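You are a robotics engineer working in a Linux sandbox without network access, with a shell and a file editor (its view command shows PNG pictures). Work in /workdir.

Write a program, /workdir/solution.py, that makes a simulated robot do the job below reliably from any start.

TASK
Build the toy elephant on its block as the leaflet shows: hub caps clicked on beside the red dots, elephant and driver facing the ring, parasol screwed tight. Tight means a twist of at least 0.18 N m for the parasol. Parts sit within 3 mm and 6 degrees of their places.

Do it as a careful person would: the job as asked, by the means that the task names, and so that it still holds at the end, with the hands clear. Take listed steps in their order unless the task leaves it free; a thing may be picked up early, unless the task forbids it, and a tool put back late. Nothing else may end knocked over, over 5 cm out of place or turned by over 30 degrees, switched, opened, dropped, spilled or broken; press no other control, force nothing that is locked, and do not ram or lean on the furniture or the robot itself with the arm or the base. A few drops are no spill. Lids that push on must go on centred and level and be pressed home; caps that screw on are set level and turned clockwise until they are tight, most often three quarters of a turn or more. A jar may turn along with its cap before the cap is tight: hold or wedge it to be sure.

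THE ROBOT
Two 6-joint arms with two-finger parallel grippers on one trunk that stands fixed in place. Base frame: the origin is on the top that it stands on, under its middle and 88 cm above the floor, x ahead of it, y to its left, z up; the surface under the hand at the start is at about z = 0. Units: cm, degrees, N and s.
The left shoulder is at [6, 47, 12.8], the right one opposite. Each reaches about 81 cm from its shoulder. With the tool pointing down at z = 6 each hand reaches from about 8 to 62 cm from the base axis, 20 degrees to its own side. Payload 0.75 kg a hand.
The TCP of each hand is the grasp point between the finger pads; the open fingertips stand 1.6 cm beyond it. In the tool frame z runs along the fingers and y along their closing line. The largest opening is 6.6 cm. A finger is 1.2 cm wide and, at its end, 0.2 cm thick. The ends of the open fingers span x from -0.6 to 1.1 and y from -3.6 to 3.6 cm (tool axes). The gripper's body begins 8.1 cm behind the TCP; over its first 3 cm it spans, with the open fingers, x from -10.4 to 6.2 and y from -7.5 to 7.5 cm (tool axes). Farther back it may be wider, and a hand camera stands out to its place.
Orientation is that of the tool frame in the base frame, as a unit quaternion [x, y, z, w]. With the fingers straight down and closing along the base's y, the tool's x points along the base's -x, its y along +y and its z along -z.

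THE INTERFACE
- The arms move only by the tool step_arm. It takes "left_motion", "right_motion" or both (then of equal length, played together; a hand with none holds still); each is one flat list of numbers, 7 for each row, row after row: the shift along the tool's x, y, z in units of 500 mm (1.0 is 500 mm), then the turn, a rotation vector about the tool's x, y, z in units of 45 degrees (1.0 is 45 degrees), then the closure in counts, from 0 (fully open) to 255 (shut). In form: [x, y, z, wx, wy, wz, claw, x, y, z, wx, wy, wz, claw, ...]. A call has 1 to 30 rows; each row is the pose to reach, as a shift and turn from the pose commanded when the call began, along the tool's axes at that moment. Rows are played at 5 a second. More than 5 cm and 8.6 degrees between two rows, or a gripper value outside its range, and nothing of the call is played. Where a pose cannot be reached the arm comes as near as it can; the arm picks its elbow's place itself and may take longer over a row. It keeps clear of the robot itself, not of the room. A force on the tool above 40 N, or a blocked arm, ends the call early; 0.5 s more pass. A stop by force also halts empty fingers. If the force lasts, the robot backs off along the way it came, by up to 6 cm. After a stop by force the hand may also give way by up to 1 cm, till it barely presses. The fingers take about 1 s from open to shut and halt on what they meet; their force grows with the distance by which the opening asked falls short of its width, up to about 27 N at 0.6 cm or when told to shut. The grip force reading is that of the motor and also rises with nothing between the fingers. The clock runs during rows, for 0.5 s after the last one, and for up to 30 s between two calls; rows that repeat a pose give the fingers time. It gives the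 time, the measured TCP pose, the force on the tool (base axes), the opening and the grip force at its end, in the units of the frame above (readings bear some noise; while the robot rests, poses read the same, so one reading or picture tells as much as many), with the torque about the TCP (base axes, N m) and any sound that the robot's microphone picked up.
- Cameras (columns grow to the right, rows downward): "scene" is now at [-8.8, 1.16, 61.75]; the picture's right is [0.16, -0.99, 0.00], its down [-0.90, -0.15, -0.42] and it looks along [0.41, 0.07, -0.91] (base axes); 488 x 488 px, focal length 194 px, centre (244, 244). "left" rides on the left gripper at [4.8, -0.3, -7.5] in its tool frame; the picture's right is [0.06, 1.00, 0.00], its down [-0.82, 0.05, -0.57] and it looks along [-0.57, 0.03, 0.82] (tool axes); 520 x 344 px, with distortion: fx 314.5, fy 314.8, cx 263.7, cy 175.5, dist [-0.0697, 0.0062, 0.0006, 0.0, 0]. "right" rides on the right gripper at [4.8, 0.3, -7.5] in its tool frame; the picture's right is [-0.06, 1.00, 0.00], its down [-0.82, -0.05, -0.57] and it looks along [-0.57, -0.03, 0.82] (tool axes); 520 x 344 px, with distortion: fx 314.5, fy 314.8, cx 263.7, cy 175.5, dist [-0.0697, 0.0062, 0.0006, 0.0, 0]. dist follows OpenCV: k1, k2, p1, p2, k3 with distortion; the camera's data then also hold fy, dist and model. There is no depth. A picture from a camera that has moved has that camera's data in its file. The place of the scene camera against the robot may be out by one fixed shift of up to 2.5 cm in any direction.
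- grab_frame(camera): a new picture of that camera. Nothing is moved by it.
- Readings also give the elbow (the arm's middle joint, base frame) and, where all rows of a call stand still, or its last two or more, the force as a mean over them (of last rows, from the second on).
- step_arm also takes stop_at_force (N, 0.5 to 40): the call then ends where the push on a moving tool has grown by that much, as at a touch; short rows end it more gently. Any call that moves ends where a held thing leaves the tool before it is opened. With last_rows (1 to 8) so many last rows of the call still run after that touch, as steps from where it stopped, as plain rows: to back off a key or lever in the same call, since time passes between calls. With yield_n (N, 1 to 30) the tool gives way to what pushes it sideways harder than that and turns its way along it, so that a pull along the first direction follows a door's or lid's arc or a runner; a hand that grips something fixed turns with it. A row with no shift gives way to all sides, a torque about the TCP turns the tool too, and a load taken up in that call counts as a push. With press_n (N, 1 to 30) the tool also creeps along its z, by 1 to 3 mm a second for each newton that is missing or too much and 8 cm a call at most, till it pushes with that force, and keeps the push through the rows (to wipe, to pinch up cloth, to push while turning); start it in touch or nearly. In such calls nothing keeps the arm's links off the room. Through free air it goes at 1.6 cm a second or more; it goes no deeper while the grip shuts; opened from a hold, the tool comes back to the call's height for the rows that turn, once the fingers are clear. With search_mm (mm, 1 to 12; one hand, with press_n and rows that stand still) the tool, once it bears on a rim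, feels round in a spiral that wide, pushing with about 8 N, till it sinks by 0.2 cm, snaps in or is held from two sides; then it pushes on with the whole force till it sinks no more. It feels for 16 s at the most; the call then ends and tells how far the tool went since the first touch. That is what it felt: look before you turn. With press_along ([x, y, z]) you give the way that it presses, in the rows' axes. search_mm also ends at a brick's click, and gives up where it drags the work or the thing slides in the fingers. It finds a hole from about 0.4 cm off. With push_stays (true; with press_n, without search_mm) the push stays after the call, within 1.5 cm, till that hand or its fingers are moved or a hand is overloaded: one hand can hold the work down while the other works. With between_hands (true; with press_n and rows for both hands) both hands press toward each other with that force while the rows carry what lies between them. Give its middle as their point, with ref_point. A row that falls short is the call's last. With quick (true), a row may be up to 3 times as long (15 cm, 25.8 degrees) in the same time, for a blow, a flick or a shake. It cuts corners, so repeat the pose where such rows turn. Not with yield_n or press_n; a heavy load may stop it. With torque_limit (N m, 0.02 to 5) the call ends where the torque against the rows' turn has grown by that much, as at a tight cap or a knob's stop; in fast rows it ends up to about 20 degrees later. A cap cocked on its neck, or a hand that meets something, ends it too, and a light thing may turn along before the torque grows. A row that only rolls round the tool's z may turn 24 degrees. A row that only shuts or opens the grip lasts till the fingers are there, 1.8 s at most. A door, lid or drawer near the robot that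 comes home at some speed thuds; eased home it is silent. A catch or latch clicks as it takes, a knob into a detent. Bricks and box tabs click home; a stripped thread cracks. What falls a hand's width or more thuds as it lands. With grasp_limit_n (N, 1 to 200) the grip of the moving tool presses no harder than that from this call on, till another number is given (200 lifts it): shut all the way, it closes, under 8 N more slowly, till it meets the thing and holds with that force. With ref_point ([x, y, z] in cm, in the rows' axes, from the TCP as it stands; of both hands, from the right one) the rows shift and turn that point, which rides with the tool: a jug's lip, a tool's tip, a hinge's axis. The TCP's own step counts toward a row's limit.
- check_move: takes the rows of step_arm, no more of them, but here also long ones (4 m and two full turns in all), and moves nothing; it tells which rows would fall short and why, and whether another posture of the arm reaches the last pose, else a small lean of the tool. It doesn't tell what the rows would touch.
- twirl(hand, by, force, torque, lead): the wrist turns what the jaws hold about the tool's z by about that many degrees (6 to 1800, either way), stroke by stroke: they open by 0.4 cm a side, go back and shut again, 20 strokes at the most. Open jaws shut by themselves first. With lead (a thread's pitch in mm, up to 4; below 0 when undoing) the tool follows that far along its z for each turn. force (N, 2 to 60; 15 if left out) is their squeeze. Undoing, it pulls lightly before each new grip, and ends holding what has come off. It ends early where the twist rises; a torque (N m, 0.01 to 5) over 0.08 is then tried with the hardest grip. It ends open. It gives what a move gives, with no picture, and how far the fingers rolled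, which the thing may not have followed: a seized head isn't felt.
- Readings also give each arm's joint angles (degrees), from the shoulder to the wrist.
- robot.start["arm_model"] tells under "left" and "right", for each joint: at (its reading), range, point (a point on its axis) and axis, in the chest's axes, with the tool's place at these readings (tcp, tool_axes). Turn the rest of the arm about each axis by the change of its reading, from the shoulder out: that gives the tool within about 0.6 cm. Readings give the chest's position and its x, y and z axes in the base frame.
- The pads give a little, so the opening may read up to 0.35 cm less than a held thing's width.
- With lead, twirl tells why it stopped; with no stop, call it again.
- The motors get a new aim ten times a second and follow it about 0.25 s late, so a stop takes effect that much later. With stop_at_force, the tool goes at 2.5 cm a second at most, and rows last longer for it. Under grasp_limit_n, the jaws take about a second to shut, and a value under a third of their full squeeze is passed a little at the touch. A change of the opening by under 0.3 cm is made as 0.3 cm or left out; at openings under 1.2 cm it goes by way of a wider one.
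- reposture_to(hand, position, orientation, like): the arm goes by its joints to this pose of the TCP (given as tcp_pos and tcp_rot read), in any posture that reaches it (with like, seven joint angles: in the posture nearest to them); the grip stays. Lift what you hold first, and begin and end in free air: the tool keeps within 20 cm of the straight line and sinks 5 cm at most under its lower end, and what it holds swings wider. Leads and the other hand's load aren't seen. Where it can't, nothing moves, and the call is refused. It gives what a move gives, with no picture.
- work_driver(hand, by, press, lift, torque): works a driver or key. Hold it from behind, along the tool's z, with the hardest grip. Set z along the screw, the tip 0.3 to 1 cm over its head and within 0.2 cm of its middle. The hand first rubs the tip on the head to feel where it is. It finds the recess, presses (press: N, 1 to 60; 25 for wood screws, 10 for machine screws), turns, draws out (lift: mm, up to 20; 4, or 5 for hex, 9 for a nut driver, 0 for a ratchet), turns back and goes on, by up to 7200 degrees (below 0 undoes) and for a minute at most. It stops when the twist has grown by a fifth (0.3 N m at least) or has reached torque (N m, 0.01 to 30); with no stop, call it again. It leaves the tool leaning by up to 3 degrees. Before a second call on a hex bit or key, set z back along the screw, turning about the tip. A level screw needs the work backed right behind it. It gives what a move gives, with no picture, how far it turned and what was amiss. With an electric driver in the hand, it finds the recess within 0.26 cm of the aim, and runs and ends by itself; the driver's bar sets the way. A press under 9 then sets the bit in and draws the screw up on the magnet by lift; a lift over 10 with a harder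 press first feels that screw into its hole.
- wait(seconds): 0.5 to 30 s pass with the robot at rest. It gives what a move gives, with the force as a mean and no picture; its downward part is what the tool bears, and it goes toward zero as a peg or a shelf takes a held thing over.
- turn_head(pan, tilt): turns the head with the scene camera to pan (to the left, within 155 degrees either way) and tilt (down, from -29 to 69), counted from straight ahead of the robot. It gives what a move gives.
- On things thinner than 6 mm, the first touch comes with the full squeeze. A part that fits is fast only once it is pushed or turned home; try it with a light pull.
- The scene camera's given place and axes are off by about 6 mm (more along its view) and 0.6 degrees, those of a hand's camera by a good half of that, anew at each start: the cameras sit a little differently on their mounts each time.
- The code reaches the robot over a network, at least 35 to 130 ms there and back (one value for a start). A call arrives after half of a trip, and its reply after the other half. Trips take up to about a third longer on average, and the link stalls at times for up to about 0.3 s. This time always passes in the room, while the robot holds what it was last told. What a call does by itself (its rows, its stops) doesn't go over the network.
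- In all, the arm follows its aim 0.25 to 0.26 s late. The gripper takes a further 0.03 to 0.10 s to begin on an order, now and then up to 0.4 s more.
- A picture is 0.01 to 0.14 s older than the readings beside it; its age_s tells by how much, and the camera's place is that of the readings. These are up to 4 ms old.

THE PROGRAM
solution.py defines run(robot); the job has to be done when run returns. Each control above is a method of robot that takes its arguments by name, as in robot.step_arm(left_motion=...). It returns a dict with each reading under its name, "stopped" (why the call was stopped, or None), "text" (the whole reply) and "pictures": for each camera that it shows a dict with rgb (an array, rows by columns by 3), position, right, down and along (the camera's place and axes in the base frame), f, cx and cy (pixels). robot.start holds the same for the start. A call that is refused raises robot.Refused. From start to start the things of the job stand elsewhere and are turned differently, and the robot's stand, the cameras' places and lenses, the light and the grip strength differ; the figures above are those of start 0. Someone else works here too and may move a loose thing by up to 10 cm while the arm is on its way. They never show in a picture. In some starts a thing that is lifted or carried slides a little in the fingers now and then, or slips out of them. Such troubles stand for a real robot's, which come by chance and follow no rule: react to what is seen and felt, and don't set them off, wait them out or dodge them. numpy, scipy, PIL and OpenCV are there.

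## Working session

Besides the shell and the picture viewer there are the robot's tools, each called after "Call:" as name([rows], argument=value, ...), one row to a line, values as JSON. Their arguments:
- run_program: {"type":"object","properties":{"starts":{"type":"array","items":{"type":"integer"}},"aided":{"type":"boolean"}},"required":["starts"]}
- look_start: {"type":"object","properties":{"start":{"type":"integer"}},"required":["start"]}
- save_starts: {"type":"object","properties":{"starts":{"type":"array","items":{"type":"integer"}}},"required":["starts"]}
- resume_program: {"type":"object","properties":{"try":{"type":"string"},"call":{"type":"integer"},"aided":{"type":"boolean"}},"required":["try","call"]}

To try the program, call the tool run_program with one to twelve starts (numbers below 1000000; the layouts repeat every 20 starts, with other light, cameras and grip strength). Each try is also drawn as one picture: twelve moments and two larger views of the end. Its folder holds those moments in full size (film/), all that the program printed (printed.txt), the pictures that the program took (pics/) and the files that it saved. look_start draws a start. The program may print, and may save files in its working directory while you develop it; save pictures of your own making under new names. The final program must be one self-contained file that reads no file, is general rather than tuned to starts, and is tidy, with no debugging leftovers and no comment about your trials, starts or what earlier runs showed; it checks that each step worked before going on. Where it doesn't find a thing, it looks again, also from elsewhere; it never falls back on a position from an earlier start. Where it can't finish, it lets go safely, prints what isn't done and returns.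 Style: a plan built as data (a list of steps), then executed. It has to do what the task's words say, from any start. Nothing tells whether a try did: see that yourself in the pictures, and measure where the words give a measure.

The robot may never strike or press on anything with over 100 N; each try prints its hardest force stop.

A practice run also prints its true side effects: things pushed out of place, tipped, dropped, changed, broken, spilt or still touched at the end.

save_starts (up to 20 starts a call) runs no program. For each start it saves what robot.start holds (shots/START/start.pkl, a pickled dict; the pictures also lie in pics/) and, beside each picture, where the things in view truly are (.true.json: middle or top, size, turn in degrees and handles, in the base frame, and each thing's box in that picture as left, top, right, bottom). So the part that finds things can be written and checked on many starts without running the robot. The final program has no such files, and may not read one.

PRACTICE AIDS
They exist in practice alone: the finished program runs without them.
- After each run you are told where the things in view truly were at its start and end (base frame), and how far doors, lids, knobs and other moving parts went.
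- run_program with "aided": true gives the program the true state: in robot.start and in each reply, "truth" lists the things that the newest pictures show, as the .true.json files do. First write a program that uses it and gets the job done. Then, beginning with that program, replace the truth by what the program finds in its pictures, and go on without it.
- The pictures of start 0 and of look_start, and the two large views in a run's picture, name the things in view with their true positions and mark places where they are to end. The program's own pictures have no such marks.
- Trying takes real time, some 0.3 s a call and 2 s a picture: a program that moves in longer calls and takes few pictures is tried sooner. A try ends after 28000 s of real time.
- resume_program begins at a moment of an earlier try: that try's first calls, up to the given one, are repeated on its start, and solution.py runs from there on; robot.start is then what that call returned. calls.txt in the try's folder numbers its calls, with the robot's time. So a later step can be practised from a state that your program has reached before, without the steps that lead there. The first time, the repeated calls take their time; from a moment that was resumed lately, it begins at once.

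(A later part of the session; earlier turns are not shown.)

View /tmp/a.png

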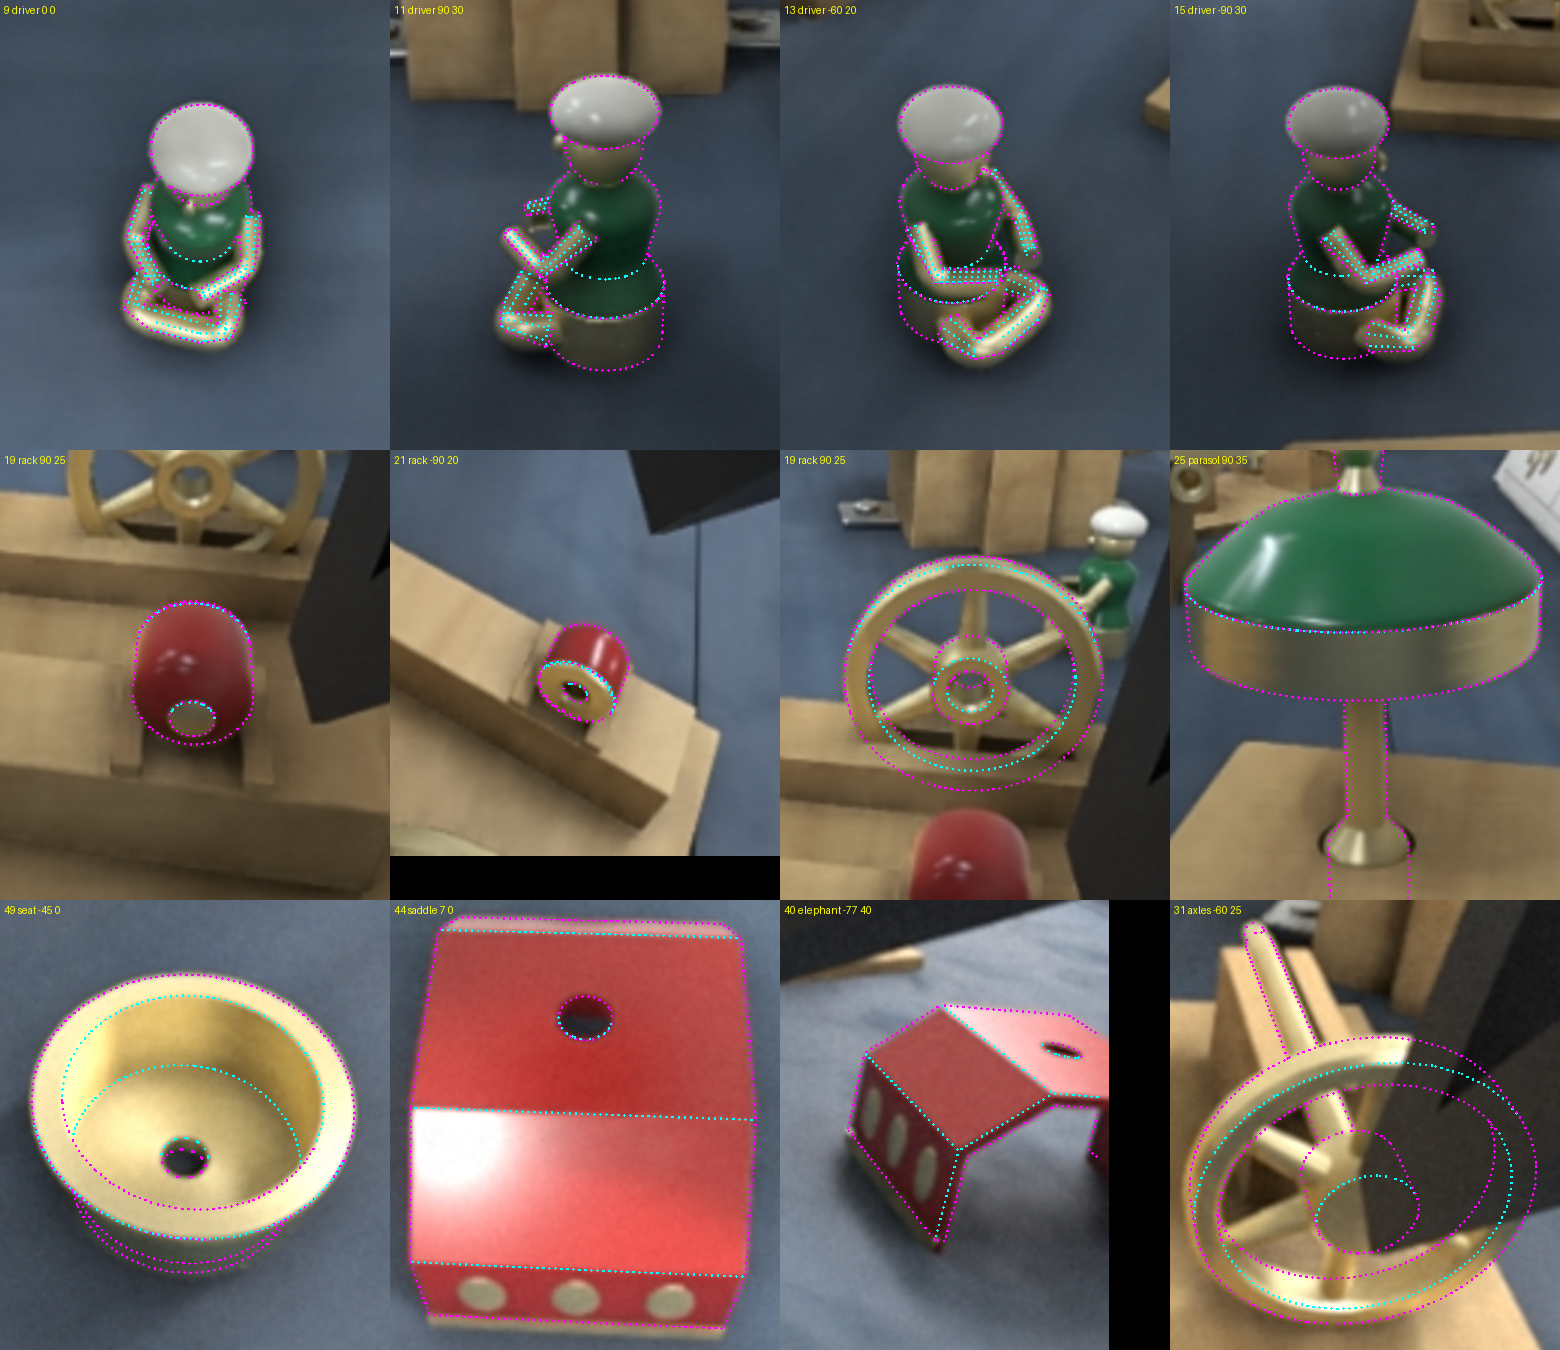

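```bash
cd /workdir; ls -la . src dev runs; wc -l src/* dev/*.py; cat src/a_geometry.py src/b_shapes.py
```

```text
.:
total 40
drwxr-xr-x  8 agent agent 4096 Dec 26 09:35 .
drwxr-xr-x 22 root  root  4096 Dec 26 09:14 ..
drwxr-xr-x  2 agent agent 4096 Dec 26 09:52 dev
drwxr-xr-x  2 agent agent 4096 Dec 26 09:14 pics
drwxr-xr-x 13 agent agent 4096 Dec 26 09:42 runs
drwxr-xr-x 22 agent agent 4096 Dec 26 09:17 shots
-rw-r--r--  1 agent agent 6555 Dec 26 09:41 solution.py
drwxr-xr-x  2 agent agent 4096 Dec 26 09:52 src
drwxr-xr-x  3 agent agent 4096 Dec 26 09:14 start0

dev:
total 92
drwxr-xr-x 2 agent agent 4096 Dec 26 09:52 .
drwxr-xr-x 8 agent agent 4096 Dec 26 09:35 ..
-rw-r--r-- 1 agent agent  916 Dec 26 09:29 an1.py
-rw-r--r-- 1 agent agent  741 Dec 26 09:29 an2.py
-rw-r--r-- 1 agent agent  450 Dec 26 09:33 an3.py
-rw-r--r-- 1 agent agent 4703 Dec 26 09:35 ba.py
-rw-r--r-- 1 agent agent 4808 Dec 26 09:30 base0.py
-rw-r--r-- 1 agent agent 3642 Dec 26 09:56 fit1.pkl
-rw-r--r-- 1 agent agent 2783 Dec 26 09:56 fit1.py
-rw-r--r-- 1 agent agent 1365 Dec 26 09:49 fric.py
-rw-r--r-- 1 agent agent 4179 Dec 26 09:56 gba.py
-rw-r--r-- 1 agent agent  875 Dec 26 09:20 kin0.py
-rw-r--r-- 1 agent agent 1462 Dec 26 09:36 kinerr.py
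-rw-r--r-- 1 agent agent 2089 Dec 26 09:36 kinfit.py
-rw-r--r-- 1 agent agent 1172 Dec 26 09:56 lib.py
-rw-r--r-- 1 agent agent 1893 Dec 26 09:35 m_cart.py
-rw-r--r-- 1 agent agent 3159 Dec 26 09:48 m_finger.py
-rw-r--r-- 1 agent agent  966 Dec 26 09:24 sheet.py
-rw-r--r-- 1 agent agent 1916 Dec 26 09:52 tune.py
-rw-r--r-- 1 agent agent  490 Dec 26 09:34 zoom.py

runs:
total 52
drwxr-xr-x 13 agent agent 4096 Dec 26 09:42 .
drwxr-xr-x  8 agent agent 4096 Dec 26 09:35 ..
drwxr-xr-x  3 agent agent 4096 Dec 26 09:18 002_start1
drwxr-xr-x  4 agent agent 4096 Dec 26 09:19 003_start1
drwxr-xr-x  4 agent agent 4096 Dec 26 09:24 004_start1
drwxr-xr-x  4 agent agent 4096 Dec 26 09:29 005_start1
drwxr-xr-x  4 agent agent 4096 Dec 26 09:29 005_start21
drwxr-xr-x  4 agent agent 4096 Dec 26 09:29 005_start41
drwxr-xr-x  4 agent agent 4096 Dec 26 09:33 006_start0
drwxr-xr-x  4 agent agent 4096 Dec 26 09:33 006_start21
drwxr-xr-x  4 agent agent 4096 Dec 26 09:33 006_start41
drwxr-xr-x  4 agent agent 4096 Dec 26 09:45 007_start1
drwxr-xr-x  4 agent agent 4096 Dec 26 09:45 007_start21

src:
total 44
drwxr-xr-x 2 agent agent  4096 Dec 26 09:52 .
drwxr-xr-x 8 agent agent  4096 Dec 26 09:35 ..
-rw-r--r-- 1 agent agent  2159 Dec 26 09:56 a_geometry.py
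-rw-r--r-- 1 agent agent  5089 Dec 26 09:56 b_shapes.py
-rw-r--r-- 1 agent agent  3080 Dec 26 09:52 c_kinematics.py
-rw-r--r-- 1 agent agent  6997 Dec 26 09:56 c_models.py
-rw-r--r-- 1 agent agent 12144 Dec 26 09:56 d_vision.py
   95 src/a_geometry.py
  117 src/b_shapes.py
   65 src/c_kinematics.py
  132 src/c_models.py
  222 src/d_vision.py
   18 dev/an1.py
   16 dev/an2.py
    9 dev/an3.py
   83 dev/ba.py
   97 dev/base0.py
   38 dev/fit1.py
   24 dev/fric.py
   69 dev/gba.py
   20 dev/kin0.py
   25 dev/kinerr.py
   43 dev/kinfit.py
   22 dev/lib.py
   32 dev/m_cart.py
   50 dev/m_finger.py
   14 dev/sheet.py
   39 dev/tune.py
   10 dev/zoom.py
 1240 total
import heapq
from collections import namedtuple
from functools import cached_property, lru_cache
from itertools import product

import cv2
import numpy as np
from scipy.linalg import block_diag
from scipy.spatial import cKDTree
from scipy.spatial.transform import Rotation

# ---------------------------------------------------------------- geometry
# Lengths are in cm and angles in degrees. A pose is a 4 x 4 matrix.

X, Y, Z = np.eye(3)
inv = np.linalg.inv
norm = np.linalg.norm


def unit(v):
    v = np.asarray(v, float)
    return v / norm(v)


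def shift(x, y=None, z=None):
    pose = np.eye(4)
    pose[:3, 3] = x if y is None else (x, y, z)
    return pose


def turn(rotvec):
    pose = np.eye(4)
    pose[:3, :3] = cv2.Rodrigues(np.radians(np.asarray(rotvec, float)))[0]
    return pose


def rx(angle):
    return turn(X * angle)


def ry(angle):
    return turn(Y * angle)


def rz(angle):
    return turn(Z * angle)


def nudge(twist):
    """The pose of a shift (first three numbers) and a rotation vector (last three)."""
    pose = turn(twist[3:6])
    pose[:3, 3] = twist[:3]
    return pose


def twist_of(pose):
    return np.r_[pose[:3, 3], Rotation.from_matrix(pose[:3, :3]).as_rotvec(degrees=True)]


def frame(origin, z, x):
    """The pose at origin with this z axis and its x axis as near to x as can be."""
    z = unit(z)
    x = unit(np.asarray(x, float) - z * np.dot(x, z))
    pose = shift(origin)
    pose[:3, :3] = np.column_stack([x, np.cross(z, x), z])
    return pose


def apply(pose, points):
    return np.asarray(points, float) @ pose[:3, :3].T + pose[:3, 3]


def about(point, rotation):
    """This rotation, carried out about a point."""
    return shift(point) @ rotation @ shift(-np.asarray(point, float))


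def heading(v):
    return np.degrees(np.arctan2(v[1], v[0]))


def angle_between(a, b):
    return np.degrees(np.arctan2(norm(np.cross(a, b)), np.dot(a, b)))


def wrap(angle):
    return (angle + 180) % 360 - 180


def turn_onto(a, b):
    """The smallest rotation that takes direction a to direction b."""
    axis = np.cross(a, b)
    return turn(axis / max(norm(axis), 1e-12) * angle_between(a, b))


# ---------------------------------------------------------------- shapes

BRASS, WOOD, RED, GREEN, WHITE, BLACK, HOLE, TABLE = range(8)
Solid = namedtuple("Solid", "vertices faces colour weight")


def loft(rings, colour=BRASS, weight=1.0, closed=False):
    """A solid through rings of points, each counter-clockwise about the way to the next."""
    rings = np.asarray(rings, float)
    count, n = rings.shape[:2]
    here, ahead = np.arange(n), (np.arange(n) + 1) % n
    faces = []
    for k in range(count if closed else count - 1):
        low, high = k * n, (k + 1) % count * n
        faces += [np.c_[low + here, low + ahead, high + ahead], np.c_[low + here, high + ahead, high + here]]
    vertices = rings.reshape(-1, 3)
    if not closed:
        top = (count - 1) * n
        faces += [np.c_[ahead, here, np.full(n, count * n)], np.c_[top + here, top + ahead, np.full(n, count * n + 1)]]
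        vertices = np.vstack([vertices, rings[0].mean(0), rings[-1].mean(0)])
    return Solid(vertices, np.vstack(faces), colour, weight)


def circle(count):
    a = np.arange(count) * 2 * np.pi / count
    return np.c_[np.cos(a), np.sin(a)]


def placed(pose, solid):
    return solid._replace(vertices=apply(pose, solid.vertices))


def lathe(profile, pose=np.eye(4), sides=24, **kind):
    """A solid turned about z from (radius, height) pairs that run up its outside."""
    return placed(pose, loft([np.c_[r * circle(sides), np.full(sides, z)] for r, z in profile], **kind))


def ring(radius, thickness, pose):
    return lathe(circle(10) * thickness + (radius, 0), pose, closed=True)


def prism(outline, low, high, pose=np.eye(4), **kind):
    return placed(pose, loft([np.c_[outline, np.full(len(outline), z)] for z in (low, high)], **kind))


def box(low, high, **kind):
    (x0, y0, z0), (x1, y1, z1) = np.minimum(low, high), np.maximum(low, high)
    return prism([(x0, y0), (x1, y0), (x1, y1), (x0, y1)], z0, z1, **kind)


def egg(radii, pose, sides=24, **kind):
    a = np.linspace(0, np.pi, sides // 2 + 2)[1:-1]
    return lathe(zip(np.sin(a), -np.cos(a)), pose @ np.diag([*radii, 1]), sides, **kind)


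def hose(points, radii, sides=12, **kind):
    """A bent rod through these points."""
    points = np.asarray(points, float)
    ways = np.gradient(points, axis=0)
    across = unit(np.cross(ways[0], ways[-1]))
    section = np.c_[circle(sides), np.zeros(sides)]
    return loft([apply(frame(p, way, across), section * r) for p, way, r in zip(points, ways, radii)], **kind)


def spot(radius, pose, colour, weight=1.0):
    """A painted dot or the mouth of a hole, facing along z."""
    return lathe([(radius, -0.02), (radius, 0.004)], pose, 16, colour=colour, weight=weight)


def rounded(length, width, radius):
    a = np.radians(np.linspace(0, 90, 6))
    corner = np.c_[length / 2 - radius + radius * np.cos(a), width / 2 - radius + radius * np.sin(a)]
    half = np.vstack([corner, corner[::-1] * (-1, 1)])
    return np.vstack([half, -half])


class Shape:
    """A thing made of solids, with the edges that may show in a picture."""

    def __init__(self, *solids):
        self.solids = solids
        starts = np.cumsum([0] + [len(s.vertices) for s in solids])
        self.vertices = np.vstack([s.vertices for s in solids])
        self.faces = np.vstack([s.faces + k for s, k in zip(solids, starts)])
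        corners = self.vertices[self.faces]
        normals = np.cross(corners[:, 1] - corners[:, 0], corners[:, 2] - corners[:, 0])
        self.areas = norm(normals, axis=1) / 2
        self.normals = normals / np.maximum(2 * self.areas[:, None], 1e-12)
        self.middle = (self.vertices.min(0) + self.vertices.max(0)) / 2
        self.radius = norm(self.vertices - self.middle, axis=1).max()
        self.centres = corners.mean(1)
        self.face_colour = np.concatenate([np.full(len(s.faces), s.colour) for s in solids])
        face_weight = np.concatenate([np.full(len(s.faces), s.weight) for s in solids])
        halves = np.stack([self.faces, np.roll(self.faces, -1, 1)], 2).reshape(-1, 2)
        order = np.argsort(halves.min(1) * len(self.vertices) + halves.max(1), kind="stable").reshape(-1, 2)
        self.edges, self.edge_faces = halves[order[:, 0]], order // 3
        first, second = self.edge_faces.T
        self.sharp = (self.normals[first] * self.normals[second]).sum(1) < np.cos(np.radians(40))
        self.edge_weight = face_weight[first]

    def facing(self, eye):
        return ((eye - self.centres) * self.normals).sum(1) > 0

    @cached_property
    def skin(self):
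        """Points strewn over the surface, and their colours."""
        random = np.random.default_rng(0)
        count = int(np.clip(self.areas.sum() * 80, 6000, 40000))
        faces = random.choice(len(self.faces), count, p=self.areas / self.areas.sum())
        shares = random.dirichlet(np.ones(3), count)
        return (self.vertices[self.faces[faces]] * shares[..., None]).sum(1), self.face_colour[faces]

    @cached_property
    def tree(self):
        return cKDTree(self.skin[0], leafsize=32, balanced_tree=False, compact_nodes=True)
```

```bash
cd /workdir; cat src/c_kinematics.py src/c_models.py
```

```text
# ---------------------------------------------------------------- the arms' geometry
# Joint angles are counted about the z, y, y, z, y and z axes of the links.

SIDES = ("left", "right")
SHOULDER = {"left": np.array([6, 47, 12.8]), "right": np.array([6, -47, 12.8])}
JOINT_AXES = (2, 1, 1, 2, 1, 2)
LINKS = np.array([(0, 0, 0), (5.955, 0, 30), (0, 0, 30), (0, 0, 0), (0, 0, 0), (0, 0, 19.98)])
JOINT_RANGE = np.array([(-76.5, 76.5), (-45, 70), (12, 158), (-170, 170), (8, 126), (-175, 175)])


def link_poses(side, joints):
    """The poses at the six joints and at the tool, for one or many sets of joint angles."""
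    joints = np.radians(joints)
    pose, poses = shift(SHOULDER[side]), []
    for k, axis in enumerate(JOINT_AXES):
        spin = np.tile(np.eye(4), joints.shape[:-1] + (1, 1))
        a, b = (axis + 1) % 3, (axis + 2) % 3
        spin[..., a, a] = spin[..., b, b] = np.cos(joints[..., k])
        spin[..., b, a] = np.sin(joints[..., k])
        spin[..., a, b] = -spin[..., b, a]
        poses.append(pose @ spin)
        pose = poses[-1] @ shift(LINKS[k])
    return poses + [pose]


def tool_pose(side, joints):
    return link_poses(side, joints)[-1]


def joints_for(side, pose):
    """The elbow-up joint angles for one or many tool poses; NaN beyond the arm's reach."""
    x, y, z = np.moveaxis(pose[..., :3, 3] - pose[..., :3, 2] * LINKS[5, 2] - SHOULDER[side], -1, 0)
    upper, lower, crook = norm(LINKS[1]), LINKS[2, 2], np.arctan2(LINKS[1, 0], LINKS[1, 2])
    cosine = (x * x + y * y + z * z - upper ** 2 - lower ** 2) / (2 * upper * lower)
    bend = np.arccos(np.where(abs(cosine) <= 1, cosine, np.nan))
    lean = np.arctan2(np.hypot(x, y), z) - np.arctan2(lower * np.sin(bend), upper + lower * cosine) - crook
    arm = np.degrees(np.stack([np.arctan2(y, x), lean, bend + crook, 0 * x, 0 * x, 0 * x], -1))
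    wrist = np.swapaxes(tool_pose(side, arm), -1, -2)[..., :3, :3] @ pose[..., :3, :3]
    arm[..., 3] = np.degrees(np.arctan2(wrist[..., 1, 2], wrist[..., 0, 2]))
    arm[..., 4] = np.degrees(np.arccos(np.clip(wrist[..., 2, 2], -1, 1)))
    arm[..., 5] = np.degrees(np.arctan2(wrist[..., 2, 1], -wrist[..., 2, 0]))
    return arm


def joint_room(joints):
    """How far the joints are from the nearest end of their ranges."""
    return np.nan_to_num(np.minimum(joints - JOINT_RANGE[:, 0], JOINT_RANGE[:, 1] - joints).min(-1), nan=-99)


def jacobian(side, joints):
    """The tool's shift and turn, along its own axes, for a degree of each joint."""
    *links, tool = link_poses(side, joints)
    axes = np.array([link[:3, axis] for link, axis in zip(links, JOINT_AXES)])
    arms = tool[:3, 3] - np.array([link[:3, 3] for link in links])
    return np.hstack([np.radians(np.cross(axes, arms)) @ tool[:3, :3], axes @ tool[:3, :3]]).T


def adjoint(pose):
    """Carries a small shift and turn from a pose's own axes to those that the pose is given in."""
    matrix = np.zeros((6, 6))
    matrix[:3, :3] = matrix[3:, 3:] = pose[:3, :3]
    matrix[:3, 3:] = np.radians(np.cross(pose[:3, 3], pose[:3, :3].T).T)
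    return matrix


# ---------------------------------------------------------------- the things' shapes


def finger_solids(opening):
    """Both fingers in the tool's frame. Each is a loop; a row holds x, z and thickness outside, then inside."""
    loop = np.array([(-0.15, 1.60, 0.16, 0.20, -0.17, 0.55), (0.85, 1.59, 0.17, 0.22, -0.17, 0.55),
                     (1.91, -3.88, 2.08, 1.02, -4.34, 1.68), (2.74, -4.75, 1.95, 1.91, -5.28, 1.71),
                     (2.75, -5.28, 1.92, 1.93, -5.44, 1.74), (2.41, -5.75, 1.89, 1.80, -5.58, 1.90),
                     (-2.80, -5.75, 1.93, -1.78, -5.55, 1.69), (-2.18, -3.88, 1.98, -1.12, -3.75, 1.67),
                     (-1.72, -2.65, 1.63, -0.94, -3.28, 1.56)])
    x, z = loop[:, [3, 3, 0, 0]], loop[:, [4, 4, 1, 1]]
    y = opening / 2 - 0.014 + 0.105 * (1.6 - z) + loop[:, [5, 5, 2, 2]] * (0, 1, 1, 0)
    rings = np.stack([x, y, z], -1)
    return [loft(half, BLACK, closed=True) for half in (rings, rings[:, ::-1] * (1, -1, 1))]


def cart_solids():
    """From the middle of the deck's top; x points away from the ring, y away from the red dots."""
    solids = [prism(rounded(14.0, 6.4, 0.82), -0.66, 0),
              ring(0.8, 0.13, shift(-7.78, 0, -0.24))]
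    solids += [spot(0.35, shift(x, y, 0), HOLE) for x in (-2.3, 2.7) for y in (-1.35, 1.35)]
    for x in (-4.4, 4.4):
        solids += [spot(0.385, shift(x, -2.58, 0), RED),
                   lathe([(0.7, -3.19), (0.7, 3.19)], shift(x, 0, -1.37) @ rx(90))]
        solids += [spot(0.36, shift(x, 3.19 * end, -1.37) @ rx(-90 * end), HOLE) for end in (1, -1)]
    return solids


def stand_solids():
    """The block that the cart rests on, in the frame of a cart that lies squarely on it."""
    return [box((-3.48, -3.36, -5.65), (3.48, 3.36, -0.65), colour=WOOD),
            *(box((-1.08, 3.36 * side, -5.65), (1.08, 4.04 * side, -0.21), colour=WOOD) for side in (1, -1))]


def wheel_solids():
    """From the hub's middle, with z along the bore."""
    return [lathe([(1.96, -0.27), (2.39, -0.27), (2.39, 0.27), (1.96, 0.27)], sides=36, closed=True),
            lathe([(0.38, -0.49), (0.7, -0.49), (0.7, 0.49), (0.38, 0.49)], closed=True)]


def axle_solids():
    """From the middle of its wheel, with z toward the tip."""
    return [lathe([(1.96, -0.27), (2.39, -0.27), (2.39, 0.27), (1.96, 0.27)], sides=36, closed=True),
            lathe([(0.7, -0.49), (0.7, 0.49)]),
            lathe([(0.29, 0.49), (0.29, 8.1), (0.24, 8.15), (0.24, 8.75), (0.19, 8.88)], sides=16)]


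def cap_solids():
    """From the middle of its mouth, with z toward the closed end."""
    return [lathe([(0.79, 0), (0.79, 0.12)]),
            lathe([(0.8, 0.12), (0.8, 1.1), (0.66, 1.33), (0.33, 1.56)], colour=RED),
            spot(0.31, rx(180), HOLE), spot(0.3, shift(0, 0, 1.56), BRASS)]


def rest_solids():
    """The axle rest; the axles' tips point along x."""
    solids = [box((-6.0, -6.5, 0), (6.0, 6.5, 0.5), colour=WOOD)]
    for y in (-3.4, 3.4):
        solids += [box((-1.5, y + 0.34 * side, 0.5), (3.5, y + 0.89 * side, 3.15), colour=WOOD) for side in (1, -1)]
    return solids


def rack_solids():
    """The wheel rack; x points from the caps to the wheels."""
    return [box((-5.5, -7.0, 0), (5.5, 7.0, 0.5), colour=WOOD),
            box((1.83, -6.45, 0.5), (4.18, 6.45, 2.0), colour=WOOD),
            box((-4.38, -6.41, 0.5), (-2.01, 6.41, 2.15), colour=WOOD),
            *(box((-4.3, y + 0.7 * side, 2.15), (-2.1, y + 1.1 * side, 2.45), colour=WOOD, weight=0)
              for y in (-3.4, 3.4) for side in (1, -1))]


def holder_solids():
    """The parasol's block."""
    return [box((-3.0, -3.0, 0), (3.0, 3.0, 2.0), colour=WOOD), spot(0.7, shift(0, 0, 2.0), HOLE)]


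def elephant_solids():
    """From the soles' level under the post; x points to the tail."""
    solids = [egg((2.1, 2.45, 4.3), shift(0.02, 0, 5.5) @ ry(90), 32),
              egg((1.68, 1.77, 1.87), shift(-5.05, 0, 6.55) @ ry(90)),
              lathe([(1.13, 7.45), (1.13, 7.88)]), lathe([(0.28, 7.88), (0.28, 9.35)], sides=12),
              lathe([(0.87, 7.93), (0.87, 8.4)], shift(-4.86, 0, 0)),
              box((-4.86 - 0.25, -0.25, 8.4), (-4.86 + 0.25, 0.25, 9.1)),
              hose([(-6.1, 0, 6.44), (-7.4, 0, 5.38), (-7.55, 0, 4.01), (-7.68, 0, 2.51), (-8.47, 0, 2.17),
                    (-9.1, 0, 2.5), (-9.4, 0, 3.19)], (1.02, 0.78, 0.6, 0.46, 0.38, 0.34, 0.3)),
              hose([(4.13, 0, 6.15), (4.85, 0, 5.23), (4.9, 0, 2.9)], (0.16, 0.17, 0.22), 8, weight=0.5)]
    for side in (1, -1):
        solids += [egg((1.63, 1.19, 0.2), shift(-3.95, 2.11 * side, 6.31) @ rz(31.0 * side) @ ry(90) @ rx(90),
                       weight=0.5),
                   hose([(-6.03, 0.92 * side, 5.46), (-6.77, 1.17 * side, 4.7), (-7.8, 1.16 * side, 4.71)],
                        (0.26, 0.21, 0.06), 8, colour=WHITE, weight=0.5)]
        for x in (-2.501, 2.501):
            solids += [lathe([(0.86, 0), (0.86, 0.4), (0.74, 0.75), (0.83, 0.91), (0.72, 1.25), (0.82, 2.96),
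                              (1.01, 4.65)], shift(x, 1.35 * side, 0), 16),
                       lathe([(0.24, -0.5), (0.29, -0.41), (0.29, 0)], shift(x, 1.35 * side, 0), 12)]
    return solids


def saddle_solids():
    """From the lower end of its hole; the flaps hang down on either side of x."""
    half = np.array([(2.8, -3.2, 2.6, -3.2), (2.8, -1.2, 2.6, -1.3), (1.4, 0.2, 1.32, 0)])
    rings = [[(-2.0, y, z), (2.0, y, z), (2.0, v, w), (-2.0, v, w)]
             for y, z, v, w in np.vstack([half, half[::-1] * (-1, 1, -1, 1)])]
    return [loft(np.array(rings)[:, ::-1], RED), spot(0.36, shift(0, 0, 0.2), HOLE)]


def seat_solids():
    """From the middle of its underside."""
    return [lathe([(0.35, 0), (1.8, 0), (1.85, 1.7), (2.08, 1.75), (2.08, 2.0), (1.68, 2.0), (1.62, 0.25),
                   (0.35, 0.25)], sides=36, closed=True)]


def driver_solids():
    """From the middle of its underside; it faces along -x."""
    return [lathe([(0.82, 0), (0.82, 0.88)]),
            lathe([(0.81, 0.88), (0.58, 1.45), (0.73, 2.12), (0.72, 2.35), (0.53, 2.58), (0.3, 2.72)], colour=GREEN),
            egg((0.52, 0.52, 0.47), shift(0, 0, 3.15), 16),
            egg((0.7, 0.7, 0.39), shift(0, 0, 3.57), colour=WHITE),
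            hose([(-0.5, -0.68, 0.4), (-1.22, -0.66, 0.49), (-1.35, -0.31, 0.46), (-1.35, 0.31, 0.46),
                  (-1.22, 0.66, 0.49), (-0.5, 0.68, 0.4)], (0.25, 0.28, 0.29, 0.29, 0.28, 0.25), 8),
            hose([(-0.15, -0.71, 2.3), (-0.69, -0.9, 1.65), (-1.25, -0.41, 1.95)], (0.18, 0.19, 0.17), 8),
            hose([(-0.15, 0.71, 2.3), (-0.61, 0.93, 1.71), (-1.26, 0.24, 1.72)], (0.18, 0.19, 0.17), 8)]


def parasol_solids():
    """From the mouth of its sleeve."""
    return [lathe([(0.6, 0), (0.6, 1.4), (0.29, 1.8), (0.29, 4.8)], sides=16),
            lathe([(2.33, 4.8), (2.33, 5.65)], sides=36),
            lathe([(2.36, 5.65), (2.0, 6.1), (1.3, 6.55), (0.35, 6.75)], sides=36, colour=GREEN),
            lathe([(0.2, 6.75), (0.3, 7.1), (0.03, 7.8)], sides=12)]
```

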